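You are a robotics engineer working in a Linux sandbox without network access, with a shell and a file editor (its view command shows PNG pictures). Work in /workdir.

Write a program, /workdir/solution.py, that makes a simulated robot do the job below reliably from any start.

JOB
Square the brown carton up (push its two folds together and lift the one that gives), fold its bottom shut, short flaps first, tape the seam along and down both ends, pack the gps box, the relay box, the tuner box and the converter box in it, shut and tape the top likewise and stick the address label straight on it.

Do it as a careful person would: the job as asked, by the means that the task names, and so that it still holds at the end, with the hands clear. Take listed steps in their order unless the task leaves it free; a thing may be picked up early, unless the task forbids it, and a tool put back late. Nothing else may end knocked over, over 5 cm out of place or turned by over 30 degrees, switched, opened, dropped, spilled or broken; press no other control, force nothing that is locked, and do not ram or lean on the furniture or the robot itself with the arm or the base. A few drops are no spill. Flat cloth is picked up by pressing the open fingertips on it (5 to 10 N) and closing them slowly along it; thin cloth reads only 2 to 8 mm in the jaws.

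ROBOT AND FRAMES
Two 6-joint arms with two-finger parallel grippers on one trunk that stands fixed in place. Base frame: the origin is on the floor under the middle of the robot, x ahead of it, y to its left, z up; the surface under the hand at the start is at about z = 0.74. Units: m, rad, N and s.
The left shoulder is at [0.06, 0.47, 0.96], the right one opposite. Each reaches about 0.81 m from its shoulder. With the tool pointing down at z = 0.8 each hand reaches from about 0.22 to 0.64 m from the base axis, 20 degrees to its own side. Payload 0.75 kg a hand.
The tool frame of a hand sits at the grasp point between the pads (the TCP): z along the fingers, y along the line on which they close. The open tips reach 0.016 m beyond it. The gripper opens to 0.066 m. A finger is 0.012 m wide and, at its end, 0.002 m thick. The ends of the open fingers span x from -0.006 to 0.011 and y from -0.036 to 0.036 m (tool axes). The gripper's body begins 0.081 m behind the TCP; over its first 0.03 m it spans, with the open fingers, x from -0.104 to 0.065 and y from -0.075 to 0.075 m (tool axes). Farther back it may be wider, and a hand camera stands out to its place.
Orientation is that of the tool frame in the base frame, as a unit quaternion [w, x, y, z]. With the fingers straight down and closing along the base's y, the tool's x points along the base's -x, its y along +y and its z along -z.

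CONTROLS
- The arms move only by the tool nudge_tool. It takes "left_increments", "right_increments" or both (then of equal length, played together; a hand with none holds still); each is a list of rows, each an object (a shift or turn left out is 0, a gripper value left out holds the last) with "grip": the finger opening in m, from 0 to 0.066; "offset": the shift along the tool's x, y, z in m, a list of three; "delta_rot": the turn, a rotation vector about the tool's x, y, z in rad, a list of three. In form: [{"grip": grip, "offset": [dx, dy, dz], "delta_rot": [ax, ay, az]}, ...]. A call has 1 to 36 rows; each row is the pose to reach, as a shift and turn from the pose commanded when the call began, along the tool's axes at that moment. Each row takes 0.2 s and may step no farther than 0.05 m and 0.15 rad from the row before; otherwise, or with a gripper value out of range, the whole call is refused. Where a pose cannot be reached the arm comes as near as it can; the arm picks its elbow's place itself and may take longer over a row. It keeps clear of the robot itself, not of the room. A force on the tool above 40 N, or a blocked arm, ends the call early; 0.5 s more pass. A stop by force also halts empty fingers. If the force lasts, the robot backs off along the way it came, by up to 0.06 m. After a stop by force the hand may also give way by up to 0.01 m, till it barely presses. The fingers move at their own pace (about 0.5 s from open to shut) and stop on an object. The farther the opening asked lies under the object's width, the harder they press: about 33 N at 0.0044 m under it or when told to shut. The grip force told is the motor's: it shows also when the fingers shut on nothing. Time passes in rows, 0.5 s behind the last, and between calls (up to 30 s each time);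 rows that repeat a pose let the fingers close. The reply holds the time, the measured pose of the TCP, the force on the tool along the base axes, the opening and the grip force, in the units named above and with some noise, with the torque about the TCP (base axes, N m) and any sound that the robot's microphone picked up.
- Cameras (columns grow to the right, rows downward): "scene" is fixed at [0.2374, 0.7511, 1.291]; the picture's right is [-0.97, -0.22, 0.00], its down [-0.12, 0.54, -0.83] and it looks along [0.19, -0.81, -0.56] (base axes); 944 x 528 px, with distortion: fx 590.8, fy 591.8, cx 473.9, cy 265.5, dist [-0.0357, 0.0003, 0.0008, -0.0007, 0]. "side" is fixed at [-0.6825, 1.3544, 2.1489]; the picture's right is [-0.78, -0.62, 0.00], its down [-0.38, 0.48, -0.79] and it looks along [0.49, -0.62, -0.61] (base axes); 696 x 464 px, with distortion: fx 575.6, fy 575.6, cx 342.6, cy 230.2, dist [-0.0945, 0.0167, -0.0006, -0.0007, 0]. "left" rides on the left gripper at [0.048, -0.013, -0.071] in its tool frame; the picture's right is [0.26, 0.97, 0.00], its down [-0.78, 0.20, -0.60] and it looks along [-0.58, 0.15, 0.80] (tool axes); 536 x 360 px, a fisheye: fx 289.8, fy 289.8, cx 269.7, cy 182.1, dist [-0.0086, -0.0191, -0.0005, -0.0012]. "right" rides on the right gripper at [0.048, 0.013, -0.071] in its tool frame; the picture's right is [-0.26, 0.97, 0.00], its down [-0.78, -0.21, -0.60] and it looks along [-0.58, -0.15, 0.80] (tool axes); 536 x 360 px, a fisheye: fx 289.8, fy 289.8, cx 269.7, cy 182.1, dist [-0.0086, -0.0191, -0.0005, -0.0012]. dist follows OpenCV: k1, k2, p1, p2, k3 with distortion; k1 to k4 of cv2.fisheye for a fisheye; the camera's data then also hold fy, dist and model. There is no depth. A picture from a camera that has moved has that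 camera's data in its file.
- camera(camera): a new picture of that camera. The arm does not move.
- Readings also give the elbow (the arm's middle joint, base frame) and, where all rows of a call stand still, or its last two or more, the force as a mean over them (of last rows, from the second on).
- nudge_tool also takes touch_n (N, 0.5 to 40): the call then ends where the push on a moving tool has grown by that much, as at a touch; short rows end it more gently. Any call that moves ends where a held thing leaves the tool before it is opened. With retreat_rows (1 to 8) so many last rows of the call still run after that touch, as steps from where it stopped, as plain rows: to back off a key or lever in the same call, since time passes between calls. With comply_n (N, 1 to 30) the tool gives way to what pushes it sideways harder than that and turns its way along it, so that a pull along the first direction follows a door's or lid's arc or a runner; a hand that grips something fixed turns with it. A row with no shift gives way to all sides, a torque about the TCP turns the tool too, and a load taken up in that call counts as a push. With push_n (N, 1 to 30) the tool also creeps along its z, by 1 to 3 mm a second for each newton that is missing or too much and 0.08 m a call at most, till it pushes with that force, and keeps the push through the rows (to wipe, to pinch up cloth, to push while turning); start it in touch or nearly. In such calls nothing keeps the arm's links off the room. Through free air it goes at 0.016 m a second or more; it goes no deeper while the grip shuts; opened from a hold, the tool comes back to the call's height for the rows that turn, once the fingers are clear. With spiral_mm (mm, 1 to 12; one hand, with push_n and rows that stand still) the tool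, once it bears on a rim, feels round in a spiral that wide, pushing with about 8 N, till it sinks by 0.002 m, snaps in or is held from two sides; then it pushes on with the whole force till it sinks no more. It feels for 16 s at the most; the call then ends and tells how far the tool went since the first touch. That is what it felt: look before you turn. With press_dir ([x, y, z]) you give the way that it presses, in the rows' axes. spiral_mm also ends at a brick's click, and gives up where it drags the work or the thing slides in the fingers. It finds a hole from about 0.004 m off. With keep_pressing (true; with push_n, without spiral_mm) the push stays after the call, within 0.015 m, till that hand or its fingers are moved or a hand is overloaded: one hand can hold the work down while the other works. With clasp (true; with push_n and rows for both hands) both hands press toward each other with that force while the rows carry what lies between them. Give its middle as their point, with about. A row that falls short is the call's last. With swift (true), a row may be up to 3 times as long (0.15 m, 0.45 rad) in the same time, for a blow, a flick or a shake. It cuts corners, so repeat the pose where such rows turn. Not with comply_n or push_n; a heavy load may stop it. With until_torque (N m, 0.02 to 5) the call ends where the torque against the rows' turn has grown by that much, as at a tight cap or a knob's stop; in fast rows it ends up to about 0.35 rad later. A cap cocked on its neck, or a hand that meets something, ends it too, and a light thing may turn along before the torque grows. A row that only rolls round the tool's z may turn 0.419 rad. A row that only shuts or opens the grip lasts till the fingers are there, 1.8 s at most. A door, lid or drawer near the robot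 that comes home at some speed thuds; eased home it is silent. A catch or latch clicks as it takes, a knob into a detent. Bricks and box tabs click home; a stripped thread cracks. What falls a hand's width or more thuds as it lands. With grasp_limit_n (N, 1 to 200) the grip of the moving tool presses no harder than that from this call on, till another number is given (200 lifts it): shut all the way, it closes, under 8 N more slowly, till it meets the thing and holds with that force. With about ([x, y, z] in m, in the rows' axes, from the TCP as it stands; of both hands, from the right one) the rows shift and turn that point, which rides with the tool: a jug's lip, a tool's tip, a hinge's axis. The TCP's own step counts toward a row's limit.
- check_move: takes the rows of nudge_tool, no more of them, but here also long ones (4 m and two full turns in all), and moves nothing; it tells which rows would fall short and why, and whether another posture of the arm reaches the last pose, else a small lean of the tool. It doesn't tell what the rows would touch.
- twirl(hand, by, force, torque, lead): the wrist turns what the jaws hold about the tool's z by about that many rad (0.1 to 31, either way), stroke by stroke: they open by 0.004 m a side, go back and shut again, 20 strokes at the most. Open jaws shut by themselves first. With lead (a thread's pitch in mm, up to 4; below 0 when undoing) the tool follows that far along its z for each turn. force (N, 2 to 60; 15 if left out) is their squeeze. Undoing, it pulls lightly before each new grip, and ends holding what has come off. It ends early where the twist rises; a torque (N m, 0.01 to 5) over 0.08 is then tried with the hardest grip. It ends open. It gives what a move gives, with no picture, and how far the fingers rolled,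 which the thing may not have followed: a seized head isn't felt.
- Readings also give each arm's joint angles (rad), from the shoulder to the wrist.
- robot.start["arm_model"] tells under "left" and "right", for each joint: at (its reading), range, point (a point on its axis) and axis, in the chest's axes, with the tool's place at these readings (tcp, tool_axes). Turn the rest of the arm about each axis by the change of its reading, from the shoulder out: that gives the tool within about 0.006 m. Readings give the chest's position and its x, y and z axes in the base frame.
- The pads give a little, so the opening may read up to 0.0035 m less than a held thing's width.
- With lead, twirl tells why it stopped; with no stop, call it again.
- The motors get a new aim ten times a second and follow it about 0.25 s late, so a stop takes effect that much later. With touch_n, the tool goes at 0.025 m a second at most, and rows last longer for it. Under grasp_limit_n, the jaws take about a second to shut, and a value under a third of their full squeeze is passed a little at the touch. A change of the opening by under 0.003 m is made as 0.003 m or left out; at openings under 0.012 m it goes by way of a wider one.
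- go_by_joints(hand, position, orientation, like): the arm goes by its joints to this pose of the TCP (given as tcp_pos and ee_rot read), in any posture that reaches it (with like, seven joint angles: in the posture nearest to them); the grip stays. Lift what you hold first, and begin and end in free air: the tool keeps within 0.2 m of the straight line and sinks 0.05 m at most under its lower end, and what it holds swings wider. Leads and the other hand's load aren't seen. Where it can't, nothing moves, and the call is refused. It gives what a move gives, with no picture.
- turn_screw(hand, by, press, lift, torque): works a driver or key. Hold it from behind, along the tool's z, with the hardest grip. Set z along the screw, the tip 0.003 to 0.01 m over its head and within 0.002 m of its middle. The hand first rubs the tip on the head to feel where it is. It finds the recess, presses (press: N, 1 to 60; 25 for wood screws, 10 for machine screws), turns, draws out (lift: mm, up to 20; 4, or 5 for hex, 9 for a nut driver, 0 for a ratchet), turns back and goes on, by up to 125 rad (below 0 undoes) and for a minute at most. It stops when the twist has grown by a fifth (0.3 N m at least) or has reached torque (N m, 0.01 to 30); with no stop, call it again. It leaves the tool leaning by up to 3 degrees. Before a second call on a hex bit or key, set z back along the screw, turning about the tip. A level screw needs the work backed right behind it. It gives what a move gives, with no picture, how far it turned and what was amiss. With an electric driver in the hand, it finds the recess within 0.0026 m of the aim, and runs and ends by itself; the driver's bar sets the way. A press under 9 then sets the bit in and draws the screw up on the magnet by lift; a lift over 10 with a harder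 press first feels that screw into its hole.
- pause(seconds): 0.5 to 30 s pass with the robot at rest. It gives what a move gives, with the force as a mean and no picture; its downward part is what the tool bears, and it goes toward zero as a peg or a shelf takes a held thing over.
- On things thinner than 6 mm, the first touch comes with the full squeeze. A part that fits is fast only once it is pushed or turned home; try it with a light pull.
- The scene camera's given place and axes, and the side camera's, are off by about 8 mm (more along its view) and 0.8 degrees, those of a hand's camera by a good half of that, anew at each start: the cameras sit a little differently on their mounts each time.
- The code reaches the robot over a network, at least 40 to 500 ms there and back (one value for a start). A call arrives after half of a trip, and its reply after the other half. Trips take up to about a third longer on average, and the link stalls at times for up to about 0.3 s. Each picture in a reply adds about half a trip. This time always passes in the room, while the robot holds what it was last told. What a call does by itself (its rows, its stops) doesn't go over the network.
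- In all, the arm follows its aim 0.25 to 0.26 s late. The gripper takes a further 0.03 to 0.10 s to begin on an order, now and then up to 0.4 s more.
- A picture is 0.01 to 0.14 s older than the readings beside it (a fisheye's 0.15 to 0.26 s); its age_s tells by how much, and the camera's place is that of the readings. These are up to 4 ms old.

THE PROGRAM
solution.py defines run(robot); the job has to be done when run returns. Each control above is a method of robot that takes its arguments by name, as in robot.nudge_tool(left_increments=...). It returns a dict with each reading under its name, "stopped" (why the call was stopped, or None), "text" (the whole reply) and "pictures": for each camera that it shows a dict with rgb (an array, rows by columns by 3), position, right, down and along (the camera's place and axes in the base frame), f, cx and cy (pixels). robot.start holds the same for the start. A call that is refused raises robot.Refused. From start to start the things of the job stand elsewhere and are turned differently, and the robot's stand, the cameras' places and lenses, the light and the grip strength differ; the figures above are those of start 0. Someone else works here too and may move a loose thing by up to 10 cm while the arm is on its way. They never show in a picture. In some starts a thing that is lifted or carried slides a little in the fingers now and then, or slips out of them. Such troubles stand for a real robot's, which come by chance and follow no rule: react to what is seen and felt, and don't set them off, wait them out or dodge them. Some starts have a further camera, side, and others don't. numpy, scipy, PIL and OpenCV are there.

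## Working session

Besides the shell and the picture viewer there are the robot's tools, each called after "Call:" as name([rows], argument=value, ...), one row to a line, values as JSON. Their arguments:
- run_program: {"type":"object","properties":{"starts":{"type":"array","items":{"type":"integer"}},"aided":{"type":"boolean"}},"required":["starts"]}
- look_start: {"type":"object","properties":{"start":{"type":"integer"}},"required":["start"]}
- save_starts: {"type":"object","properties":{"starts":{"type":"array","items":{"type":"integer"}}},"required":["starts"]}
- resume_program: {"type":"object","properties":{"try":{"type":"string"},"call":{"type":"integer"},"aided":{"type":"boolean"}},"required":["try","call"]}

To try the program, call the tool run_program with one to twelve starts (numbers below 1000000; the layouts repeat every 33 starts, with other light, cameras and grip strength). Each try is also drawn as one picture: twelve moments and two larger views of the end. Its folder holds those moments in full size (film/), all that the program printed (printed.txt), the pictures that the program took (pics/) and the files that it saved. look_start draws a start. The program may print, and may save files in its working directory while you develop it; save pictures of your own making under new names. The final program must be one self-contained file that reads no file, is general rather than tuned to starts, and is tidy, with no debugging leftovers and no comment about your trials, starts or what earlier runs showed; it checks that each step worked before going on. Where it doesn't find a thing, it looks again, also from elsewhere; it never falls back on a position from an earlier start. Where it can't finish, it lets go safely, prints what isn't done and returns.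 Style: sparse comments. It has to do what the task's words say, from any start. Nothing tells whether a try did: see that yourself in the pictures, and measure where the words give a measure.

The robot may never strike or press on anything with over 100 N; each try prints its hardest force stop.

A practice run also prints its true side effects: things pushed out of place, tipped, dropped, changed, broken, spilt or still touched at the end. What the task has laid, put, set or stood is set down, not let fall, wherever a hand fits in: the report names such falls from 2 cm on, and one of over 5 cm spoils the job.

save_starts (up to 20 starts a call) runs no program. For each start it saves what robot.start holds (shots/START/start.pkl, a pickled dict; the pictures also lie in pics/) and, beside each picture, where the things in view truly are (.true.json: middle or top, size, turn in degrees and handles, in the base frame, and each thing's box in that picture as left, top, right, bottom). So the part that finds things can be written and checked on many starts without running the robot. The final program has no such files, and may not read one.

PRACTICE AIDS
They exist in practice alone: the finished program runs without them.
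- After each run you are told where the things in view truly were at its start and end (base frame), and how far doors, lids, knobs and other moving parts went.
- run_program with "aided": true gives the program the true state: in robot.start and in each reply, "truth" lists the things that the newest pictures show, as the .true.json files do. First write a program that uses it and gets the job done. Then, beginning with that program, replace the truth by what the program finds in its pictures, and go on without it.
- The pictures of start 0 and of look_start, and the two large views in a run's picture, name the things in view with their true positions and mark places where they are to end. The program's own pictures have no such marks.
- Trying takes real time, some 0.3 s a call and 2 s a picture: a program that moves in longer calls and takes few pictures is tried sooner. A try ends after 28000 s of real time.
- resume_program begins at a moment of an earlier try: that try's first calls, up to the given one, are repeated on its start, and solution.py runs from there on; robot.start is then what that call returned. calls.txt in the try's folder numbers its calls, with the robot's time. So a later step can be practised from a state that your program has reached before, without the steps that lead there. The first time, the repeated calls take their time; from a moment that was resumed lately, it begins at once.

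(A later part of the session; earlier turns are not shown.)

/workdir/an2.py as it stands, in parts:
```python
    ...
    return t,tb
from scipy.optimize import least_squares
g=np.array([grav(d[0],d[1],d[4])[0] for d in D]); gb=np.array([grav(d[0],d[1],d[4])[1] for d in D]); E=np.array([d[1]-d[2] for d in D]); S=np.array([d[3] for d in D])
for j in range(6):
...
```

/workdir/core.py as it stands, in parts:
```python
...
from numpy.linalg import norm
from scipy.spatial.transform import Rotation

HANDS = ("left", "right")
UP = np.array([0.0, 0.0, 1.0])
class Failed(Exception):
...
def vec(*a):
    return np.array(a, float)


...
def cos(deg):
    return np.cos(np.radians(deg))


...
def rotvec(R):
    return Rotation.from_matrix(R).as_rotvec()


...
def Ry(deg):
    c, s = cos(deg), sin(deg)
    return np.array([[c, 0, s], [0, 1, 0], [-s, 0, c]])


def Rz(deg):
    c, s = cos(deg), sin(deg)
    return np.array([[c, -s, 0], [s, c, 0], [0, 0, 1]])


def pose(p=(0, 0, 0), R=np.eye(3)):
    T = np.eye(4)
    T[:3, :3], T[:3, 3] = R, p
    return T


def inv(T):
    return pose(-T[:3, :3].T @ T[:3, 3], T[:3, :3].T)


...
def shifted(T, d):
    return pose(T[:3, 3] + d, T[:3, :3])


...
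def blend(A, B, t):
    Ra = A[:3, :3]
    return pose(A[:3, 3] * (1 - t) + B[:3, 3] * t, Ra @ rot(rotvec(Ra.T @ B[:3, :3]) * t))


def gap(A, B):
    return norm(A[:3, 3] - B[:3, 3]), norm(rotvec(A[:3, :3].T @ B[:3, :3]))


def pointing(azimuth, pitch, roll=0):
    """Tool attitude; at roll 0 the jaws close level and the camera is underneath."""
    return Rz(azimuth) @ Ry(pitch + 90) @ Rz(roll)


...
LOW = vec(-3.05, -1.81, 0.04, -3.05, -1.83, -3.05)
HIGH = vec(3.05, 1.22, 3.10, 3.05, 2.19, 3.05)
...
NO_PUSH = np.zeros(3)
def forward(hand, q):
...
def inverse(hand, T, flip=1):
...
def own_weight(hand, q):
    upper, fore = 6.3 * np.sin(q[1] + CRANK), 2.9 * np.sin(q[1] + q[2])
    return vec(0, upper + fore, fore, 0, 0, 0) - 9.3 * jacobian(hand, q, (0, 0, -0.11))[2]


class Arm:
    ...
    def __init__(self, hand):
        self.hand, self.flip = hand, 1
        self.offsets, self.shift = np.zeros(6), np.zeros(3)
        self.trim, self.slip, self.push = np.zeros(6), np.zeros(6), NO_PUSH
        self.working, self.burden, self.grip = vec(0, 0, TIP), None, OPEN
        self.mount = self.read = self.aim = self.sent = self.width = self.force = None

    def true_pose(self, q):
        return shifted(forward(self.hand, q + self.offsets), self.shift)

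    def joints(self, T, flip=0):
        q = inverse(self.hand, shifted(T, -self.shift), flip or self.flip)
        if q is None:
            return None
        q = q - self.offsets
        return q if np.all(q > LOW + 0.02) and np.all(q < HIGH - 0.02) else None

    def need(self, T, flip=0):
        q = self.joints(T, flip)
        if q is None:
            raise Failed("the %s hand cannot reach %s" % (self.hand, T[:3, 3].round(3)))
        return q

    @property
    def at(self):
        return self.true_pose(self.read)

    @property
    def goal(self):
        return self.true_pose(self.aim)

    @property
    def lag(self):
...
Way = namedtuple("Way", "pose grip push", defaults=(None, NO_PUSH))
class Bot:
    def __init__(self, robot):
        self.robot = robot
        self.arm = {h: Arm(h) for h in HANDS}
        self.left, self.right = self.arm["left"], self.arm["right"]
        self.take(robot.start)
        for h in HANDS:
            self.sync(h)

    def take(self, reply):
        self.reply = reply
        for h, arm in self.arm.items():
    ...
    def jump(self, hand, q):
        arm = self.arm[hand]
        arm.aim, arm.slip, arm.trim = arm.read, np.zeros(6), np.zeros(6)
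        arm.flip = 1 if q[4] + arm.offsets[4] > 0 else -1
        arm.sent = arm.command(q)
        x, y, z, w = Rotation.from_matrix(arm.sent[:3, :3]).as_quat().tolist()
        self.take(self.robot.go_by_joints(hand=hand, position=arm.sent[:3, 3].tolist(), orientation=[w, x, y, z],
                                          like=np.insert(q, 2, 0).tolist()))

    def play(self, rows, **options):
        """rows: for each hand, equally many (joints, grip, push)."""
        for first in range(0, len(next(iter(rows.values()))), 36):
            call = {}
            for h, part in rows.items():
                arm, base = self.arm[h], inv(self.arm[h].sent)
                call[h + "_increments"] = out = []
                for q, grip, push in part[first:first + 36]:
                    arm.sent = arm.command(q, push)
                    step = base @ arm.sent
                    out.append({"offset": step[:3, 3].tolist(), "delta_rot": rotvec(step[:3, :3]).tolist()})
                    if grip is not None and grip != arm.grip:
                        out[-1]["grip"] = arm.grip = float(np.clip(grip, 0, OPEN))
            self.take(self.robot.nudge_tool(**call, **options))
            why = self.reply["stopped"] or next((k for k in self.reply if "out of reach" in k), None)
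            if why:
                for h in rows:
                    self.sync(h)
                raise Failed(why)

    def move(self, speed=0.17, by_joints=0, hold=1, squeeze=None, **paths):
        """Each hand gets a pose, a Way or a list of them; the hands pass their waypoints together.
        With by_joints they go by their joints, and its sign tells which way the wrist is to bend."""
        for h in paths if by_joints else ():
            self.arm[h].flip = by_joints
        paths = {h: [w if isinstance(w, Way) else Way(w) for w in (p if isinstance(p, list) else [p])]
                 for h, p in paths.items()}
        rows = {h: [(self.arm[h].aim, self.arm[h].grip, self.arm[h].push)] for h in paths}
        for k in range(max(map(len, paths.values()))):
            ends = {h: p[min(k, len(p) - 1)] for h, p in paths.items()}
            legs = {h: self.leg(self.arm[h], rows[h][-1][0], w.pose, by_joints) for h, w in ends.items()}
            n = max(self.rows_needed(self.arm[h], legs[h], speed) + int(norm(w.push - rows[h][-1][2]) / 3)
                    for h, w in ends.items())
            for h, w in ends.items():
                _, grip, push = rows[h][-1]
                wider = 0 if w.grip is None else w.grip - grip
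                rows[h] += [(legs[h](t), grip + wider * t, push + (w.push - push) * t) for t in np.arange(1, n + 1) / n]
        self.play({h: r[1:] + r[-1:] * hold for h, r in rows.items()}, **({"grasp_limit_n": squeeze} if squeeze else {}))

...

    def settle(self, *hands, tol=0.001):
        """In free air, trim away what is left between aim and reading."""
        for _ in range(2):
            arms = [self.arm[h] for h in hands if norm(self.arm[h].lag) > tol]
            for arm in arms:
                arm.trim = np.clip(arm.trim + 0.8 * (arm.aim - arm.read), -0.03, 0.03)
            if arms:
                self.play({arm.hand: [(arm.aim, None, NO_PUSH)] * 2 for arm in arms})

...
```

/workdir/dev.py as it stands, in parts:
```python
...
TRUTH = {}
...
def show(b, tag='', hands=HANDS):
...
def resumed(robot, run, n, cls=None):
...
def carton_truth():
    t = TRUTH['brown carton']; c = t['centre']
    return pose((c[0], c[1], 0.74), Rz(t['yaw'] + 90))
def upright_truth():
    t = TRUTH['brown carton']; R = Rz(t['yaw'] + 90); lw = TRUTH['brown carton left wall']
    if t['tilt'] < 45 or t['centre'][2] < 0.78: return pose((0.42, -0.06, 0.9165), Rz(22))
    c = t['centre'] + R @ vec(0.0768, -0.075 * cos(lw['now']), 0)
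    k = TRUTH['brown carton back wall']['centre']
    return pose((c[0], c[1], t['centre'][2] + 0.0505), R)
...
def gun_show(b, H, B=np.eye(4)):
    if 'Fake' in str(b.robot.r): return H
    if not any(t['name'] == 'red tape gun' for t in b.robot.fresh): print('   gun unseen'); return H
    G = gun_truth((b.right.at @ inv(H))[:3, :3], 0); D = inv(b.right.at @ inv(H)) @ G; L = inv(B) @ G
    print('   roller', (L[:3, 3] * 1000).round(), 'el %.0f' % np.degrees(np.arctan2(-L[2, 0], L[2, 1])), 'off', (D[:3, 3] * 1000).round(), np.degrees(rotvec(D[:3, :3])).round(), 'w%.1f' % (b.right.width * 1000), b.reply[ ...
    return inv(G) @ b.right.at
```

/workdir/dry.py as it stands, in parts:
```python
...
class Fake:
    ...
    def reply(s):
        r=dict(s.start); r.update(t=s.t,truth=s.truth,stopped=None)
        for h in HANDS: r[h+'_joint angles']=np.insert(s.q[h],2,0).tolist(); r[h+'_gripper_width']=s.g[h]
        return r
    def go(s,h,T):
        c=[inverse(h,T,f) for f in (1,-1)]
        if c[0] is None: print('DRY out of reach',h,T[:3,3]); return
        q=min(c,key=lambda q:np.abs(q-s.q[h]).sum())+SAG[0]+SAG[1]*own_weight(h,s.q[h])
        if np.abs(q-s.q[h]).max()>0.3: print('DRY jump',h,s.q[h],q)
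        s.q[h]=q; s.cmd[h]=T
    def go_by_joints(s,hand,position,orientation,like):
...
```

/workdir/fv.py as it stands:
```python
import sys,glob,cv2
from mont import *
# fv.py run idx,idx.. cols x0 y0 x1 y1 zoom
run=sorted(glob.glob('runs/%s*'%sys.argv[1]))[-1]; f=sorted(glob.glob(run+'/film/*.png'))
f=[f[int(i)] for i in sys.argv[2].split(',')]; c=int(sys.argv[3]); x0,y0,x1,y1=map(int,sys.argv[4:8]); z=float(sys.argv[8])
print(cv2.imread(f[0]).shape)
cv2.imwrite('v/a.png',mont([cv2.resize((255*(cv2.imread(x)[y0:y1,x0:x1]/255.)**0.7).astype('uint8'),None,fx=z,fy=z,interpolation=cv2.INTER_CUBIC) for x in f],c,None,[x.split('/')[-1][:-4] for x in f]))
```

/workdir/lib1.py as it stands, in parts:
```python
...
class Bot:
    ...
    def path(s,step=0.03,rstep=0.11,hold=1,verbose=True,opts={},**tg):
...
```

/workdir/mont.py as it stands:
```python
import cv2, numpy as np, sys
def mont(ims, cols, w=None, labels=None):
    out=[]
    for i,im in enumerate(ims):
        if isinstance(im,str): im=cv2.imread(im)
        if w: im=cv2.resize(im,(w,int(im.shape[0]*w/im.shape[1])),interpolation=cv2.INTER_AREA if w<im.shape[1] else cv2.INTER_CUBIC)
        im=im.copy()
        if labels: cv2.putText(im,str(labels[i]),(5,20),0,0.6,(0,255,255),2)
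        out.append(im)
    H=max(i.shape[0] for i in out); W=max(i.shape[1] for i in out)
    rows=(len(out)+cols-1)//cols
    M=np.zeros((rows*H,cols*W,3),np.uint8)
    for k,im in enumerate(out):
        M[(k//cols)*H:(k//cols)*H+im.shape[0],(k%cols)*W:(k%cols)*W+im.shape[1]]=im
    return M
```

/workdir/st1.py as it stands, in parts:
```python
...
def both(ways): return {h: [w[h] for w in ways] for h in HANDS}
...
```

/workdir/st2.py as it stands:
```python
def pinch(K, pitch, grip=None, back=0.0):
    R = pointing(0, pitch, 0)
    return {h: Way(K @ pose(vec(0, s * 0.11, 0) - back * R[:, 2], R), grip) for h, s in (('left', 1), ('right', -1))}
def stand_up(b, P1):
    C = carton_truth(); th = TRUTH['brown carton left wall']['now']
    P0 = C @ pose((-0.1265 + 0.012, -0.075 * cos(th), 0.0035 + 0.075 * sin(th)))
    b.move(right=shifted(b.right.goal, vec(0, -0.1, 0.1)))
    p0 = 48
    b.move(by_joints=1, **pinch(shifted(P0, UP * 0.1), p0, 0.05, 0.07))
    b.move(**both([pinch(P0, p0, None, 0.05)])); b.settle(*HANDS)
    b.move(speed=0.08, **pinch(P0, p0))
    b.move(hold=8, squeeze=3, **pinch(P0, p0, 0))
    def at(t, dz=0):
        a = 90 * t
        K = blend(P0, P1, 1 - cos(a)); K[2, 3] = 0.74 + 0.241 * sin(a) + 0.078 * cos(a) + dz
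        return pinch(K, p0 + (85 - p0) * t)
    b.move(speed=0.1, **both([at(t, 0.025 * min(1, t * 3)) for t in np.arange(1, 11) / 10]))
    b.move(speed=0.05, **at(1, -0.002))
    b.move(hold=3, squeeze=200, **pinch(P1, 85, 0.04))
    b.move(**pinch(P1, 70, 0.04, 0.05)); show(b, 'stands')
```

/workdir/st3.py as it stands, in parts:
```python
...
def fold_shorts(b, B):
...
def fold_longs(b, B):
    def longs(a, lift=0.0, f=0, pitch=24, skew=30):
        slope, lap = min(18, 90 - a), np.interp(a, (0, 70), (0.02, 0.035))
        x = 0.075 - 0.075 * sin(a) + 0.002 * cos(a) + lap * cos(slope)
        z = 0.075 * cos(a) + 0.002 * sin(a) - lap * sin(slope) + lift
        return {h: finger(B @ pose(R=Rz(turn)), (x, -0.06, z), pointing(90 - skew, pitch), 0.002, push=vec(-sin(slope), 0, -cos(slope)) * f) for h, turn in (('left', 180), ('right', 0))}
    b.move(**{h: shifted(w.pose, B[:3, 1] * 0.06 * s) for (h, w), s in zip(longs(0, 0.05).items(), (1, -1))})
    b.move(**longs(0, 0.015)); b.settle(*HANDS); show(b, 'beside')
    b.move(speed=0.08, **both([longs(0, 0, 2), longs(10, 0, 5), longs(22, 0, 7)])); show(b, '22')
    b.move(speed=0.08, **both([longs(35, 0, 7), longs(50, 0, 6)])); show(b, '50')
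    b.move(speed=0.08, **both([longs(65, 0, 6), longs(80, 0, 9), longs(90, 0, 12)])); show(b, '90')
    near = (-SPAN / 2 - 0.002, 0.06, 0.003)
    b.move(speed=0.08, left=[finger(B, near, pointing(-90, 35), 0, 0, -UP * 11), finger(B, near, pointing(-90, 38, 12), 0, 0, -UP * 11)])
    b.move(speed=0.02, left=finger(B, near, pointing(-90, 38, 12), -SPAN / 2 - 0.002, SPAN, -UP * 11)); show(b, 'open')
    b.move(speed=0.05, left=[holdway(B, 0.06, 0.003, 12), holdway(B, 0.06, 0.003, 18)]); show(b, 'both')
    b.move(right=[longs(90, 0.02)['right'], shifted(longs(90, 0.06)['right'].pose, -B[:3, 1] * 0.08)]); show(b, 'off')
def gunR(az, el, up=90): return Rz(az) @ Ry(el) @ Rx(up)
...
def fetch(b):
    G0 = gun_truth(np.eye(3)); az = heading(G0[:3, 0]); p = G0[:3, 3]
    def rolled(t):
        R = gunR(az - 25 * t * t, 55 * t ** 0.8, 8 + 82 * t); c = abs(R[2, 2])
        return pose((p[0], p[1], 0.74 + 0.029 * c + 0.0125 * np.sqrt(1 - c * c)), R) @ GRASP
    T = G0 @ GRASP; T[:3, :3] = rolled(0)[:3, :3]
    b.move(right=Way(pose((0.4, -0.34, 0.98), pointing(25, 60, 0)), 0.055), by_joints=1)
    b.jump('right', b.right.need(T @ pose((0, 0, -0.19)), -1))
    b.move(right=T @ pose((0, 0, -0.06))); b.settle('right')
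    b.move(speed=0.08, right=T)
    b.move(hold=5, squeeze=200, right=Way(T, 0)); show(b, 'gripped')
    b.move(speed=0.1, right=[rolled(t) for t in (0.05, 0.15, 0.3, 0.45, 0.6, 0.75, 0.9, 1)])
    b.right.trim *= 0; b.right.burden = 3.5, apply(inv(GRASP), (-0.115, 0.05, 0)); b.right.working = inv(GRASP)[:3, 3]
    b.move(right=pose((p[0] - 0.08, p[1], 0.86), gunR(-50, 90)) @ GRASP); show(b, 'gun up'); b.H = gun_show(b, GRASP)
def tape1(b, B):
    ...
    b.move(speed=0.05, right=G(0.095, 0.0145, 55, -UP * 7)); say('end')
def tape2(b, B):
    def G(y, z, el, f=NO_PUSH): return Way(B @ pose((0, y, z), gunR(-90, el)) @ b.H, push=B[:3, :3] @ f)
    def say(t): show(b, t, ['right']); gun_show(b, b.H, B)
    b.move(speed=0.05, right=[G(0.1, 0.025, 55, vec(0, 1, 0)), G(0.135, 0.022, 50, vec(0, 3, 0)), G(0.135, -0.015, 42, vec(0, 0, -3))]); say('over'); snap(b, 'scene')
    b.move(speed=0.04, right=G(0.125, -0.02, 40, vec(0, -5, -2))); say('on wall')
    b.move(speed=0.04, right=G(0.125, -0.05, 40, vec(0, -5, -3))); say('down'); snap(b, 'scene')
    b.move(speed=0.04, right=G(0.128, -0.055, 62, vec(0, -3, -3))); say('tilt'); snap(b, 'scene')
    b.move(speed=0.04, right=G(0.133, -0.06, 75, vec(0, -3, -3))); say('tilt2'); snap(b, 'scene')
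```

```bash
cd /workdir; python3 - <<'EOF'
s=open('core.py').read()
# Arm: nearest-posture helpers
a=s.index("    def joints(self, T, flip=0):"); e=s.index("    @property\n    def at(")
s=s[:a]+'''    def postures(self, T, flip=0):
        found = [inverse(self.hand, shifted(T, -self.shift), f) for f in ((flip,) if flip else (1, -1))]
        found = [q - self.offsets for q in found if q is not None]
        return [q for q in found if np.all(q > LOW + 0.02) and np.all(q < HIGH - 0.02)]

    def need(self, T, near, flip=0):
        found = self.postures(T, flip)
        if not found:
            raise Failed("the %s hand cannot reach %s" % (self.hand, T[:3, 3].round(3)))
        return min(found, key=lambda q: norm(q - near))

    def follow(self, T, last):
        """The next joints on a path. Where the wrist is nearly straight, the attitude yields a little."""
        q = self.need(T, last)
        if np.abs(q - last).max() < 0.2:
            return q

        def miss(x):
            D = inv(T) @ self.true_pose(x)
            return np.r_[D[:3, 3] + (D[:3, :3] - np.eye(3)) @ self.working, 0.03 * rotvec(D[:3, :3]), 0.002 * (x - last)]
        fit = least_squares(miss, np.clip(last, LOW + 0.02, HIGH - 0.02), bounds=(LOW, HIGH), max_nfev=8)
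        if norm(fit.fun[:6]) > 0.005:
            raise Failed("the %s wrist would pass its limit" % self.hand)
        return fit.x

'''+s[e:]
s=s.replace("from scipy.spatial","from scipy.optimize import least_squares\nfrom scipy.spatial")
s=s.replace("self.hand, self.flip = hand, 1","self.hand = hand")
s=s.replace("        arm.flip = 1 if q[4] + arm.offsets[4] > 0 else -1\n","")
a=s.index("    def move(self"); e=s.index("    def settle(")
s=s[:a]+'''    def move(self, speed=0.17, by_joints=False, flip=0, hold=1, squeeze=None, **paths):
        """Each hand gets a pose, a Way or a list of them; the hands pass their waypoints together.
        By joints, the sign of flip tells which way the wrist is to bend."""
        paths = {h: [w if isinstance(w, Way) else Way(w) for w in (p if isinstance(p, list) else [p])]
                 for h, p in paths.items()}
        rows = {h: [(self.arm[h].aim, self.arm[h].grip, self.arm[h].push)] for h in paths}
        for k in range(max(map(len, paths.values()))):
            ends = {h: p[min(k, len(p) - 1)] for h, p in paths.items()}
            far, turn = np.max([gap(self.arm[h].true_pose(rows[h][-1][0]), w.pose) for h, w in ends.items()], axis=0)
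            steps = 12 if by_joints else 1 + int(max(far / 0.02, turn / 0.06))
            legs = {h: self.leg(self.arm[h], rows[h][-1][0], w.pose, steps, by_joints, flip) for h, w in ends.items()}
            clock = np.cumsum([0, *np.max([self.pace(self.arm[h], legs[h], speed) for h in paths], axis=0)])
            n = max(1, int(clock[-1] + 0.95)) + max(int(norm(w.push - rows[h][-1][2]) / 3) for h, w in ends.items())
            for h, w in ends.items():
                _, grip, push = rows[h][-1]
                wider = 0 if w.grip is None else w.grip - grip
                for t in np.arange(1, n + 1) / n:
                    q = vec(*(np.interp(t * clock[-1], clock, joint) for joint in legs[h].T))
                    rows[h].append((q, grip + wider * t, push + (w.push - push) * t))
        self.play({h: r[1:] + r[-1:] * hold for h, r in rows.items()}, **({"grasp_limit_n": squeeze} if squeeze else {}))

    @staticmethod
    def leg(arm, q, T, steps, by_joints, flip):
        if by_joints:
            return np.linspace(q, arm.need(T, q, flip), steps + 1)
        qs, start = [q], arm.true_pose(q)
        for k in range(steps):
            qs.append(arm.follow(blend(start, T, (k + 1) / steps), qs[-1]))
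        return np.array(qs)

    @staticmethod
    def pace(arm, qs, speed):
        """Rows for each step of a leg. Far out the arm droops, and must go slowly so as not to count as blocked."""
        Ts = np.array([forward(arm.hand, q) for q in qs])
        far, turn = np.transpose([gap(a, b) for a, b in zip(Ts, Ts[1:])])
        rise = np.diff(Ts[:, 2, 3]) / (far + 1e-9)
        droop = vec(*(own_weight(arm.hand, q)[1] for q in qs[1:])) ** 2 * (0.00023 if arm.burden else 0.00016)
        speed = np.clip((0.056 - droop * (0.6 + 0.4 * rise)) / 0.25, 0.02, speed)
        return np.max([far / (0.2 * speed), turn / 0.11, np.abs(np.diff(qs, axis=0)).max(1) / 0.2], axis=0) + 1e-6

'''+s[e:]
s=s.replace('''                raise Failed(why)
''','''                raise Failed(why)
        for h in rows:
            arm = self.arm[h]
            if abs(arm.aim[3] - arm.read[3]) > 1:
                arm.aim = arm.need(arm.goal, arm.read)
''')
open('core.py','w').write(s)
import re
for f in ('st1.py','st2.py','st3.py'):
    s=open(f).read()
    s=re.sub(r'by_joints=(-?1)',r'by_joints=True, flip=\1',s)
    s=s.replace("b.right.need(T @ pose((0, 0, -0.19)), -1)","b.right.need(T @ pose((0, 0, -0.19)), b.right.aim, -1)")
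    open(f,'w').write(s)
s=open('dry.py').read()
s=s.replace("        s.q[h]=q; s.cmd[h]=T","        s.q[h]=q; s.cmd[h]=T; s.log.append((h,s.t,own_weight(h,q)[1],abs(q[4]),abs(q[3]),abs(q[5])))")
s=s.replace("s.t=0\n","s.t=0; s.log=[]\n")
s+='''
for h in HANDS:
    L=np.array([l[1:] for l in f.log if l[0]==h])
    if len(L): print(h,'moment %.1f@%d'%(L[:,1].max(),L[L[:,1].argmax(),0]),'|q4|min %.2f@%d'%(L[:,2].min(),L[L[:,2].argmin(),0]),'q3max %.2f@%d'%(L[:,3].max(),L[L[:,3].argmax(),0]),'q5max %.2f@%d'%(L[:,4].max(),L[L[:,4].argmax(),0]))
'''
open('dry.py','w').write(s)
s=open('st3.py').read()
a=s.index("def tape2")
s=s[:a]+'''def tape2(b, B):
    def G(y, z, el, f=NO_PUSH): return Way(B @ pose((0, y, z), gunR(-90, el)) @ b.H, push=B[:3, :3] @ f)
    def say(t): show(b, t, ['right']); gun_show(b, b.H, B)
    b.move(speed=0.05, right=[G(0.1, 0.027, 55, vec(0, 1, 0)), G(0.135, 0.024, 50, vec(0, 3, 0))]); say('out')
    b.move(speed=0.05, right=[G(0.135, -0.015, 42, vec(0, 0, -3))]); say('over')
    b.move(speed=0.04, right=G(0.125, -0.017, 40, vec(0, -5, -2))); say('on wall')
    b.move(speed=0.04, right=G(0.125, -0.045, 40, vec(0, -5, -3))); say('down')
'''
open('st3.py','w').write(s)
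EOF
cat > e7.py <<'EOF'
@safe
def run(robot):
    b = resumed(robot, '044', 29)
    W = pose((0.40, -0.065, 0.9165), Rz(35))
    stand_up(b, W @ pose((-0.022, -0.004, 0.0645), Rz(-2)))
    B = lambda: W if 'Fake' in str(b.robot.r) else upright_truth()
    fold_shorts(b, B()); fold_longs(b, B()); fetch(b); b.B = B(); tape1(b, b.B); tape2(b, b.B)
EOF
./mk st1.py st2.py st3.py e7.py; time python3 dry.py 044 29 | cut -c1-100
```

```text
stands [40 t24] l2,2,-2 F0,0,0 r3,0,-9 F0,0,0 | lw=85 410,-31,742 y-86 t0
by [42 t31] l1,-1,-9 F0,0,0 r-1,-1,-2 F0,0,0 |
shorts in [43 t36] l4,-3,8 F0,0,0 r-22,25,-8 F0,0,0 |
shorts off [45 t39] l0,1,-19 F0,0,0 r1,0,-16 F0,0,0 |
beside [49 t46] l0,0,0 F0,0,0 r0,0,-1 F0,0,0 |
22 [50 t47] l-6,-10,18 F0,0,0 r1,2,16 F0,0,0 |
50 [51 t49] l-4,-9,16 F0,0,0 r1,2,13 F0,0,0 |
90 [52 t51] l6,-8,26 F0,0,0 r4,5,32 F0,0,0 |
open [54 t55] l3,-7,16 F0,0,0 r4,5,32 F0,0,0 |
both [55 t57] l6,-14,35 F0,0,0 r4,5,32 F0,0,0 |
off [56 t60] l6,-14,35 F0,0,0 r-4,1,10 F0,0,0 |
gripped [63 t72] l6,-14,35 F0,0,0 r-1,0,0 F0,0,0 |
gun up [65 t80] l6,-14,35 F0,0,0 r0,2,-9 F0,0,0 |
at wall [66 t82] l6,-14,35 F0,0,0 r0,1,2 F0,0,0 |
on wall [67 t84] r11,-23,-9 F0,0,0 |
up wall [68 t86] r5,-15,-21 F0,0,0 |
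on top [69 t91] r4,-3,7 F0,0,0 |
along [70 t95] r-3,0,15 F0,0,0 |
left up [72 t98] l0,-1,-13 F0,0,0 r-3,0,15 F0,0,0 |
held [74 t104] l7,-5,26 F0,0,0 r-3,0,15 F0,0,0 |
end [75 t109] r0,-3,11 F0,0,0 |
out [76 t112] r14,-7,-3 F0,0,0 |
over [77 t115] r1,-2,4 F0,0,0 |
on wall [78 t116] r-23,10,1 F0,0,0 |
down [79 t118] r-23,10,12 F0,0,0 |
left moment 12.9@22 |q4|min 0.01@35 q3max 3.05@30 q5max 3.05@30
right moment 12.9@25 |q4|min 0.50@91 q3max 2.99@63 q5max 2.21@10
real	0m3.101s
user	0m2.760s
sys	0m0.141s
```

```bash
cd /workdir; sed -i 's/b.move(by_joints=True, flip=1, \*\*shorts/b.move(by_joints=True, **shorts/' st3.py; ./mk st1.py st2.py st3.py e7.py; python3 dry.py 044 29 | cut -c1-150 | grep -v '\[[0-9]* t'
```

```text
left moment 12.9@22 |q4|min 0.01@35 q3max 3.05@30 q5max 3.05@30
right moment 12.9@25 |q4|min 0.50@91 q3max 2.99@63 q5max 2.21@10
```

```bash
cd /workdir; cat >> dry.py <<'EOF'
if os.environ.get('Q'):
    h,a,e=os.environ['Q'].split(); seen=None
    for l in f.full:
        if l[0]==h and float(a)<=l[1]<=float(e) and (seen is None or np.abs(l[2]-seen).max()>0.3): print('%.0f'%l[1],l[2].round(2)); seen=l[2]
EOF
sed -i 's/s.log=\[\]/s.log=[]; s.full=[]/; s/s.cmd\[h\]=T; s.log/s.cmd[h]=T; s.full.append((h,s.t,q)); s.log/' dry.py; Q="left 20 58" python3 dry.py 044 29 | cut -c1-150 | grep -v '\[[0-9]* t'
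```

```text
left moment 12.9@22 |q4|min 0.01@35 q3max 3.05@30 q5max 3.05@30
right moment 12.9@25 |q4|min 0.50@91 q3max 2.99@63 q5max 2.21@10
21 [ 1.08  0.64  0.83 -0.1   1.66  1.62]
23 [ 1.21  0.78  0.51 -0.38  1.92  1.64]
24 [ 1.23  0.54  0.86 -0.36  1.81  1.7 ]
26 [ 1.21  0.36  1.18 -0.64  1.55  1.82]
26 [ 1.18  0.27  1.41 -1.03  1.23  1.95]
26 [ 1.15  0.2   1.59 -1.34  0.98  2.05]
26 [ 1.12  0.13  1.77 -1.64  0.74  2.15]
26 [ 1.09  0.04  2.   -2.03  0.43  2.28]
26 [ 1.05 -0.04  2.21 -2.39  0.14  2.4 ]
31 [ 1.03  0.29  1.9  -2.59  0.14  2.58]
31 [ 1.    0.38  1.78 -3.05 -0.15  3.03]
31 [ 0.99  0.42  1.64 -3.05 -0.5   3.04]
31 [ 0.98  0.48  1.46 -3.05 -0.85  3.05]
36 [ 0.99  0.37  1.64 -3.05 -0.53  3.04]
36 [ 1.01  0.31  1.81 -3.05 -0.11  3.03]
39 [ 1.03  0.09  1.86 -2.69 -0.11  2.63]
39 [ 1.03  0.07  1.88 -2.32 -0.14  2.23]
39 [ 1.03  0.06  1.91 -1.96 -0.2   1.84]
39 [ 1.04  0.04  1.94 -1.68 -0.3   1.5 ]
46 [ 0.96  0.32  1.83 -1.46 -0.44  1.17]
51 [ 0.96  0.39  1.91 -1.1  -0.32  0.86]
51 [ 1.02  0.36  1.89 -0.8  -0.11  0.69]
53 [ 1.04  0.36  1.8  -0.57  0.15  0.37]
```

```bash
cd /workdir; python3 - <<'EOF'
s=open('core.py').read()
s=s.replace('''    def need(self, T, near, flip=0):
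''','''    def need(self, T, near=(0, 0, 0, 0, 0, 0), flip=0):
''')
s=s.replace("arm.need(T, q, flip), steps + 1)","arm.need(T, q / 3, flip), steps + 1)")
open('core.py','w').write(s)
EOF
./mk st1.py st2.py st3.py e7.py; Q="left 20 58" python3 dry.py 044 29 | cut -c1-150 | grep -v '\[[0-9]* t'
```

```text
['409,run', '594,run', '578,tape1', '282,move', '299,leg', '189,follow'] <run_path>.Failed: the left wrist would pass its limit
left moment 12.9@22 |q4|min 0.01@25 q3max 2.88@96 q5max 2.89@96
right moment 12.9@25 |q4|min 0.50@92 q3max 2.99@64 q5max 2.21@10
21 [ 1.08  0.64  0.83 -0.1   1.66  1.62]
23 [ 1.21  0.78  0.51 -0.38  1.92  1.64]
24 [ 1.23  0.54  0.86 -0.36  1.81  1.7 ]
26 [ 1.21  0.36  1.19 -0.19  1.49  1.37]
26 [ 1.19  0.3   1.34 -0.06  1.27  1.07]
26 [1.16 0.24 1.5  0.1  1.01 0.72]
26 [1.13 0.16 1.69 0.27 0.71 0.33]
26 [ 1.1   0.08  1.89  0.46  0.39 -0.09]
26 [ 1.07  0.01  2.08  0.64  0.09 -0.49]
31 [ 1.02  0.33  1.86  0.71 -0.03 -0.72]
31 [ 1.    0.37  1.8   0.33  0.13 -0.35]
31 [ 1.01  0.38  1.77 -0.01  0.21 -0.  ]
31 [ 1.03  0.42  1.63 -0.08  0.56  0.08]
31 [ 1.02  0.49  1.45 -0.04  0.91  0.04]
36 [ 1.03  0.38  1.63 -0.08  0.59  0.08]
36 [ 1.03  0.31  1.81 -0.35  0.17  0.34]
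40 [ 1.07  0.08  1.89  0.04  0.11 -0.11]
40 [ 1.07  0.06  1.89  0.41  0.14 -0.49]
40 [ 1.06  0.06  1.89  0.77  0.19 -0.88]
40 [ 1.05  0.05  1.91  1.13  0.24 -1.26]
40 [ 1.04  0.03  1.95  1.45  0.33 -1.64]
46 [ 0.99  0.31  1.81  1.67  0.45 -1.94]
49 [ 0.88  0.44  1.88  1.87  0.59 -2.25]
51 [ 1.    0.37  1.91  2.17  0.24 -2.33]
51 [ 1.05  0.36  1.87  2.49  0.04 -2.53]
51 [ 1.08  0.36  1.83  2.23 -0.1  -2.2 ]
54 [ 1.09  0.37  1.81  2.35 -0.13 -2.53]
54 [ 1.03  0.36  1.8   2.63 -0.11 -2.84]
```

```bash
cd /workdir; python3 - <<'EOF'
s=open('core.py').read()
s=s.replace("steps, by_joints, flip) for h, w in ends.items()}","steps, by_joints, flips.get(h, 0))\n                    for h, w in ends.items()}")
s=s.replace("by_joints=False, flip=0, hold=1","by_joints=False, flips={}, hold=1")
s=s.replace("By joints, the sign of flip tells which way the wrist is to bend.","By joints, flips may tell for a hand which way its wrist is to bend.")
open('core.py','w').write(s)
import re
for f in ('st1.py','st2.py','st3.py'):
    s=open(f).read()
    s=re.sub(r'by_joints=True, flip=(-?1)',r'by_joints=True',s)
    s=s.replace("    b.move(**{h: shifted(w.pose, B[:3, 1] * 0.06 * s)","    b.move(by_joints=True, flips={'left': -1}, **{h: shifted(w.pose, B[:3, 1] * 0.06 * s)")
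    open(f,'w').write(s)
EOF
./mk st1.py st2.py st3.py e7.py; Q="left 40 158" python3 dry.py 044 29 | cut -c1-150 | grep -v '\[[0-9]* t'
```

```text
left moment 12.9@22 |q4|min 0.01@25 q3max 1.64@39 q5max 2.05@10
right moment 12.9@25 |q4|min 0.50@91 q3max 2.99@63 q5max 2.21@10
42 [ 1.04  0.16  1.85 -1.58 -0.39  1.34]
48 [ 0.89  0.37  1.85 -1.36 -0.52  1.02]
50 [ 1.    0.37  1.91 -0.98 -0.2   0.81]
50 [ 1.05  0.36  1.87 -0.66 -0.01  0.61]
50 [ 1.08  0.36  1.83 -0.92  0.13  0.94]
53 [ 1.08  0.37  1.81 -0.78  0.17  0.6 ]
53 [ 1.03  0.36  1.8  -0.51  0.15  0.3 ]
98 [ 1.01  0.23  1.84 -0.13  0.21  0.09]
98 [ 0.98  0.24  1.83  0.2   0.22 -0.29]
98 [ 0.95  0.26  1.81  0.52  0.26 -0.66]
98 [ 0.9   0.27  1.8   0.84  0.32 -1.04]
98 [ 0.82  0.31  1.77  1.08  0.48 -1.41]
98 [ 0.67  0.43  1.59  1.11  0.86 -1.68]
```

Call:
resume_program(try="044_start34", call=29, aided=true)

```text
start 34: the program ran to its end; ended at 183 s after 48 calls; force stops 0; side effects: pc gun is still touched; picture: runs/082_start34/film.png
truly, at the start (base frame, m): brown carton middle [0.462, 0.041, 0.742], turned -86.0 degrees; gps box middle [0.508, 0.296, 0.76], turned 106.0 degrees; brown carton inside top [0.418, 0.038, 0.818], turned -86.0 degrees; relay box middle [0.475, 0.381, 0.757], turned 106.0 degrees; tuner box middle [0.39, 0.26, 0.756], turned 106.0 degrees; converter box middle [0.358, 0.347, 0.762], turned 106.0 degrees; address label middle [0.334, -0.519, 0.815], turned -104.0 degrees; brown carton back bottom flap middle [0.385, -0.115, 0.751], turned to 0.0 degrees (shut 90.0, open 0.0); brown carton front bottom flap middle [0.373, 0.034, 0.742], turned to 0.0 degrees (shut 90.0, open 0.0); brown carton left bottom flap middle [0.375, 0.07, 0.748],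 turned to 0.0 degrees (shut 90.0, open 0.0); brown carton right bottom flap middle [0.392, -0.15, 0.744], turned to -0.0 degrees (shut 90.0, open 0.0); black order tray middle [0.43, 0.321, 0.747], turned 106.0 degrees; brown carton back wall middle [0.474, -0.108, 0.751], turned to 178.0 degrees (shut 90.0, open 0.0); brown carton left wall middle [0.459, 0.076, 0.748], turned to 2.0 degrees (shut 90.0, open 0.0); brown carton left top flap middle [0.544, 0.083, 0.748], turned to 0.0 degrees (shut 90.0, open 0.0); brown carton back top flap middle [0.562, -0.101, 0.751], turned to 0.0 degrees (shut 90.0, open 0.0)
truly, at the end (base frame, m): brown carton middle [0.431, -0.033, 0.742], turned -57.0 degrees; gps box middle [0.508, 0.296, 0.76], turned 106.0 degrees; brown carton inside top [0.393, -0.057, 0.818], turned -57.0 degrees; relay box middle [0.475, 0.381, 0.757], turned 106.0 degrees; tuner box middle [0.39, 0.26, 0.756], turned 106.0 degrees; converter box middle [0.358, 0.347, 0.762], turned 106.0 degrees; address label middle [0.334, -0.519, 0.815], turned -104.0 degrees; red tape gun middle [0.363, 0.114, 0.982], turned -72.0 degrees; brown carton left top flap middle [0.466, 0.07, 0.806], turned to 0.0 degrees (shut 90.0, open 0.0); brown carton left wall middle [0.394, 0.025, 0.806], turned to 54.6 degrees (shut 90.0, open 0.0); brown carton back top flap middle [0.553, -0.058, 0.868], turned to 0.1 degrees (shut 90.0, open 0.0); brown carton back wall middle [0.478, -0.106, 0.868], turned to 125.4 degrees (shut 90.0, open 0.0); brown carton left bottom flap middle [0.323, -0.021, 0.806], turned to -0.3 degrees (shut 90.0, open 0.0); brown carton front top flap middle [0.506, 0.015, 0.742], turned to 1.0 degrees (shut 90.0, open 0.0); brown carton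 back bottom flap middle [0.403, -0.154, 0.868], turned to 0.3 degrees (shut 90.0, open 0.0); brown carton front bottom flap middle [0.356, -0.081, 0.743], turned to 1.2 degrees (shut 90.0, open 0.0)
truly, parts that move: brown carton back bottom flap turns from 90 (shut) to 0 (open) degrees: 0 at the start, -0.8 to 0.3 on the way, 0.3 at the end; brown carton front bottom flap turns from 90 (shut) to 0 (open) degrees: 0 at the start, 0 to 1.3 on the way, 1.2 at the end; brown carton left bottom flap turns from 90 (shut) to 0 (open) degrees: 0 at the start, -0.3 to 1.5 on the way, -0.3 at the end; brown carton right bottom flap turns from 90 (shut) to 0 (open) degrees: -0 at the start, -0.2 to 0.5 on the way, -0.2 at the end; brown carton back wall turns from 90 (shut) to 0 (open) degrees: 178 at the start, 90.5 to 178 on the way, 125.4 at the end; brown carton left wall turns from 90 (shut) to 0 (open) degrees: 2 at the start, 2 to 89.5 on the way, 54.6 at the end; brown carton left top flap turns from 90 (shut) to 0 (open) degrees: 0 at the start, 0 to 0 on the way, 0 at the end; brown carton back top flap turns from 90 (shut) to 0 (open) degrees: 0 at the start, 0 to 0.1 on the way, 0.1 at the end
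stands [40 t81] l0,1,2 F-4,8,-4 r0,-1,1 F3,3,1 | kbf=-1 lw=82 431,-33,742 y-57 t0
by [42 t87] l2,-1,1 F4,-3,-1 r1,-1,0 F-6,-2,-1 |
shorts in [43 t92] l-2,-14,14 F-2,4,-1 r-15,27,10 F0,0,-3 | lw=63
shorts off [45 t108] l2,1,2 F2,-2,-1 r1,-1,1 F0,0,-1 |
beside [49 t113] l0,1,1 F-1,1,1 r-1,0,4 F1,0,0 |
22 [50 t115] l-9,-8,12 F-4,3,-1 r3,2,15 F5,2,-2 |
50 [51 t116] l-7,-7,11 F-4,3,0 r3,3,11 F5,2,-2 |
90 [52 t118] l1,-6,20 F-2,2,2 r5,4,14 F0,0,1 |
open [54 t123] l4,-7,22 F-3,4,0 r5,5,16 F0,-1,1 |
both [55 t124] l6,-8,31 F-1,1,2 r5,5,16 F0,-1,2 |
off [56 t127] l7,-8,31 F0,1,1 r-1,4,-3 F1,0,-2 | fbf=1
gripped [61 t139] l6,-9,33 F-1,0,1 r-1,1,1 F1,0,7 |
gun up [63 t147] l6,-9,34 F0,0,0 r0,0,1 F3,-1,-7 | ftf=1
   roller [ 498. -353.  859.] el 91 off [  0.   1. -12.] [-1.  3. -0.] w21.9 [0.08, -0.02, 0.16]
at wall [64 t149] l6,-9,34 F-1,1,1 r0,-1,-1 F0,1,-1 | kbf=-0 lw=47
   roller [   1. -137.  -47.] el 131 off [ 0. -1.  1.] [ 0. -0. -0.] w21.9 [-0.08, 0.07, -0.03]
on wall [65 t151] r7,-19,-1 F1,-1,-2 | lw=48
   roller [ -3. -99. -41.] el 133 off [-0.  2. -1.] [-0.  0.  1.] w21.9 [-0.18, 0.0, 0.04]
up wall [66 t153] r5,-14,-3 F0,2,-8 | lw=55
   roller [ -2. -98.   2.] el 135 off [ 0.  2. -1.] [-0.  0.  1.] w21.9 [-0.05, -0.17, 0.0]
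on top [67 t158] r3,-3,13 F-3,-2,-5 |
   roller [ -6. -95.   1.] el 98 off [-1.  1. -2.] [-0.  1.  0.] w21.9 [0.06, -0.11, -0.09]
along [68 t162] r-1,1,19 F-2,-3,-4 |
   roller [ -8. -12.  -5.] el 87 off [-1. -1.  1.] [-0.  0. -0.] w21.9 [0.12, 0.06, 0.04]
left up [70 t165] l-1,-1,2 F0,0,-3 r-1,1,19 F-2,-2,-4 |
held [72 t170] l2,-6,25 F-5,3,1 r-1,1,19 F-2,-2,-4 |
end [73 t175] r2,-1,16 F-2,-7,-4 |
   roller [ -6. 106.  -3.] el 58 off [-1.  2.  0.] [-0.  0.  1.] w21.9 [0.21, 0.05, 0.16]
out [74 t178] r15,-7,0 F-1,-10,-5 |
   roller [ -9. 157.  21.] el 53 off [-2.  0. -0.] [-0.  1.  0.] w21.9 [0.25, -0.01, 0.1]
over [75 t180] r0,-1,8 F-1,-9,-5 |
   roller [ -2. 144. -26.] el 44 off [-3. -0.  1.] [-0.  1.  0.] w21.9 [0.29, 0.11, 0.09]
on wall [76 t181] r-23,9,37 F4,24,-9 |
   roller [  7.  98. -42.] el 35 off [-2.  1.  1.] [-0.  0.  0.] w21.9 [0.31, 0.16, -0.14]
down [77 t183] r-23,11,24 F0,-2,-4 |
   roller [  7.  99. -59.] el 37 off [-2.  1.  2.] [-0.  0. -0.] w21.9 [0.3, 0.13, 0.1]
```

```bash
cd /workdir; ls runs/082*/film; sed -n 29,41p runs/082*/calls.txt | tr '\n' ';'; python3 fv.py 082 3,4,5 3 200 60 480 300 1.8
```

```text
00_51s.png
01_66s.png
02_71s.png
03_82s.png
04_92s.png
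05_110s.png
06_116s.png
07_130s.png
08_137s.png
09_158s.png
10_168s.png
11_183s.png
29 54.0 s nudge_tool;30 55.7 s nudge_tool;31 60.9 s nudge_tool;32 62.5 s nudge_tool;33 63.4 s nudge_tool;34 64.4 s nudge_tool;35 66.0 s nudge_tool;36 71.4 s nudge_tool;37 76.5 s nudge_tool;38 77.8 s nudge_tool;39 79.2 s nudge_tool;40 80.6 s nudge_tool;41 82.0 s nudge_tool;(400, 640, 3)
```

View /workdir/v/a.png

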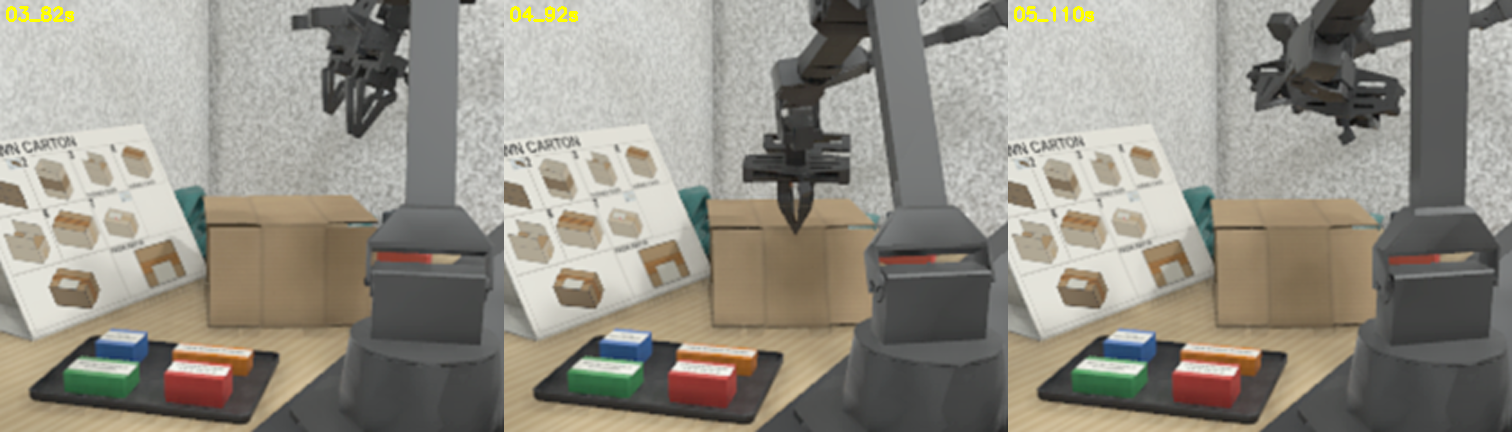

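```bash
cd /workdir; python3 - <<'EOF'
s=open('st2.py').read()
a=s.index("def pinch(")
s=s[:a]+'''def pinch(K, pitch, grip=None, back=0.0, press=0):
    R = pointing(0, pitch, 0)
    return {h: Way(K @ pose(vec(0, s * 0.11, 0) - back * R[:, 2], R), grip, -UP * press) for h, s in (('left', 1), ('right', -1))}
def stand_up(b, W):
    C = carton_truth(); th = TRUTH['brown carton left wall']['now']
    F0 = C @ pose((0.1255, -0.075 * cos(th), 0)); F1 = W @ pose((-0.078, 0, 0)); F1[2, 3] = 0.74
    def at(F, a): return F @ pose(Ry(a) @ vec(-0.239, 0, 0.078))
    p0, p1 = 48, 105
    P0 = at(F0, 0)
    b.move(right=shifted(b.right.goal, vec(0, -0.1, 0.1)))
    b.move(by_joints=True, **pinch(shifted(P0, UP * 0.1), p0, 0.05, 0.07))
    b.move(**both([pinch(P0, p0, None, 0.05)])); b.settle(*HANDS)
    b.move(speed=0.08, **pinch(P0, p0))
    b.move(hold=5, squeeze=20, **pinch(P0, p0, 0)); show(b, 'pinched')
    def carried(t):
        return pinch(at(shifted(blend(F0, F1, np.clip(1.25 * t - 0.25, 0, 1)), UP * 0.025 * min(1, 4 * t)), (p1 - p0) * t), p0 + (p1 - p0) * t)
    b.move(speed=0.1, **both([carried(t) for t in np.arange(1, 9) / 8])); show(b, 'carried')
    b.move(speed=0.04, **pinch(at(F1, p1 - p0), p1, press=2)); show(b, 'foot')
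    b.move(speed=0.06, squeeze=2, **both([pinch(at(F1, p1 - p0 + (90 - p1 + p0) * t), p1 - 20 * t, press=2) for t in (0, 0.25, 0.5, 0.75, 1)])); show(b, 'rolled'); print(b.reply['left_gripper_force'])
    P1 = at(F1, 90)
    b.move(hold=3, squeeze=200, **pinch(P1, 85, 0.04))
    b.move(**pinch(P1, 70, 0.04, 0.05)); show(b, 'stands')
'''
open('st2.py','w').write(s)
EOF
cat > e7.py <<'EOF'
@safe
def run(robot):
    b = resumed(robot, '044', 29)
    W = pose((0.40, -0.065, 0.9165), Rz(35))
    stand_up(b, W)
    dry = 'Fake' in str(b.robot.r)
    if TRUTH['brown carton']['tilt'] < 80 and not dry: return
    B = lambda: W if dry else upright_truth()
    fold_shorts(b, B()); fold_longs(b, B()); fetch(b); b.B = B(); tape1(b, b.B); tape2(b, b.B)
EOF
./mk st1.py st2.py st3.py e7.py; python3 dry.py 044 29 | cut -c1-150 | grep -v '\[[0-9]* t'
```

```text
0.0
left moment 13.0@14 |q4|min 0.01@28 q3max 1.64@42 q5max 2.05@10
right moment 12.9@28 |q4|min 0.50@93 q3max 2.99@65 q5max 2.21@10
```

Call:
resume_program(try="044_start34", call=29, aided=true)

```text
start 34: the program ran to its end; ended at 81 s after 11 calls; force stops 0; side effects: pc carton back bottom is still touched; picture: runs/083_start34/film.png
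truly, at the start (base frame, m): brown carton middle [0.462, 0.041, 0.742], turned -86.0 degrees; gps box middle [0.508, 0.296, 0.76], turned 106.0 degrees; brown carton inside top [0.418, 0.038, 0.818], turned -86.0 degrees; relay box middle [0.475, 0.381, 0.757], turned 106.0 degrees; tuner box middle [0.39, 0.26, 0.756], turned 106.0 degrees; converter box middle [0.358, 0.347, 0.762], turned 106.0 degrees; address label middle [0.334, -0.519, 0.815], turned -104.0 degrees; brown carton back bottom flap middle [0.385, -0.115, 0.751], turned to 0.0 degrees (shut 90.0, open 0.0); brown carton front bottom flap middle [0.373, 0.034, 0.742], turned to 0.0 degrees (shut 90.0, open 0.0); brown carton left bottom flap middle [0.375, 0.07, 0.748], turned to 0.0 degrees (shut 90.0, open 0.0); brown carton right bottom flap middle [0.392, -0.15, 0.744], turned to -0.0 degrees (shut 90.0, open 0.0); black order tray middle [0.43, 0.321, 0.747], turned 106.0 degrees; brown carton back wall middle [0.474, -0.108, 0.751], turned to 178.0 degrees (shut 90.0, open 0.0); brown carton left wall middle [0.459, 0.076, 0.748], turned to 2.0 degrees (shut 90.0, open 0.0); brown carton left top flap middle [0.544, 0.083, 0.748], turned to 0.0 degrees (shut 90.0, open 0.0); brown carton back top flap middle [0.562, -0.101, 0.751], turned to 0.0 degrees (shut 90.0, open 0.0)
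truly, at the end (base frame, m): brown carton middle [0.395, -0.066, 0.817], turned -55.0 degrees; gps box middle [0.508, 0.296, 0.76], turned 106.0 degrees; brown carton inside top [0.405, -0.059, 0.905], turned -55.0 degrees; relay box middle [0.475, 0.381, 0.757], turned 106.0 degrees; tuner box middle [0.39, 0.26, 0.756], turned 106.0 degrees; converter box middle [0.358, 0.347, 0.762], turned 106.0 degrees; address label middle [0.334, -0.519, 0.815], turned -104.0 degrees; brown carton left bottom flap middle [0.319, 0.011, 0.93], turned to 1.1 degrees (shut 90.0, open 0.0); brown carton right bottom flap middle [0.446, -0.173, 0.93], turned to -0.7 degrees (shut 90.0, open 0.0); brown carton back bottom flap middle [0.421, -0.059, 0.993], turned to -1.0 degrees (shut 90.0, open 0.0); brown carton left wall middle [0.374, 0.049, 0.878], turned to 86.4 degrees (shut 90.0, open 0.0); brown carton right wall middle [0.501, -0.135, 0.877], turned to 86.4 degrees (shut 90.0, open 0.0); brown carton back wall middle [0.478, -0.02, 0.938], turned to 93.6 degrees (shut 90.0, open 0.0); brown carton front bottom flap middle [0.338, -0.106, 0.872], turned to 0.1 degrees (shut 90.0, open 0.0); brown carton left top flap middle [0.429, 0.087, 0.825], turned to 0.0 degrees (shut 90.0, open 0.0); brown carton right top flap middle [0.556, -0.097, 0.825], turned to -0.0 degrees (shut 90.0, open 0.0)
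truly, parts that move: brown carton back bottom flap turns from 90 (shut) to 0 (open) degrees: 0 at the start, -1 to 0.1 on the way, -1 at the end; brown carton front bottom flap turns from 90 (shut) to 0 (open) degrees: 0 at the start, 0 to 0.2 on the way, 0.1 at the end; brown carton left bottom flap turns from 90 (shut) to 0 (open) degrees: 0 at the start, 0 to 2.3 on the way, 1.1 at the end; brown carton right bottom flap turns from 90 (shut) to 0 (open) degrees: -0 at the start, -0.8 to 0.2 on the way, -0.7 at the end; brown carton back wall turns from 90 (shut) to 0 (open) degrees: 178 at the start, 89.3 to 178 on the way, 93.6 at the end; brown carton left wall turns from 90 (shut) to 0 (open) degrees: 2 at the start, 2 to 90.7 on the way, 86.4 at the end; brown carton left top flap turns from 90 (shut) to 0 (open) degrees: 0 at the start, 0 to 0 on the way, 0 at the end; brown carton back top flap turns from 90 (shut) to 0 (open) degrees: 0 at the start, 0 to 0.1 on the way, 0.1 at the end
pinched [35 t68] l-3,-1,1 F0,2,2 r-2,-1,-1 F-2,-1,3 | lbf=2 lw=89 412,-34,742 y-86 t0
carried [36 t73] l2,0,3 F4,-7,0 r0,1,0 F-4,-2,-3 | lw=90 rbf=-1 280,-149,869 y-56 t57
foot [37 t75] l2,1,0 F3,-9,4 r-1,2,0 F-1,-1,4 | lbf=0 lw=91 rbf=-0 280,-150,845 y-56 t58
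rolled [38 t78] l1,0,3 F2,-6,1 r0,2,3 F-5,-3,-1 | lbf=1 lw=90 rbf=-1 412,-54,837 y-56 t50
3.1
stands [40 t81] l1,0,2 F-3,8,-4 r0,1,0 F5,4,2 | kbf=-1 lw=86 395,-66,817 y-55 t38
```

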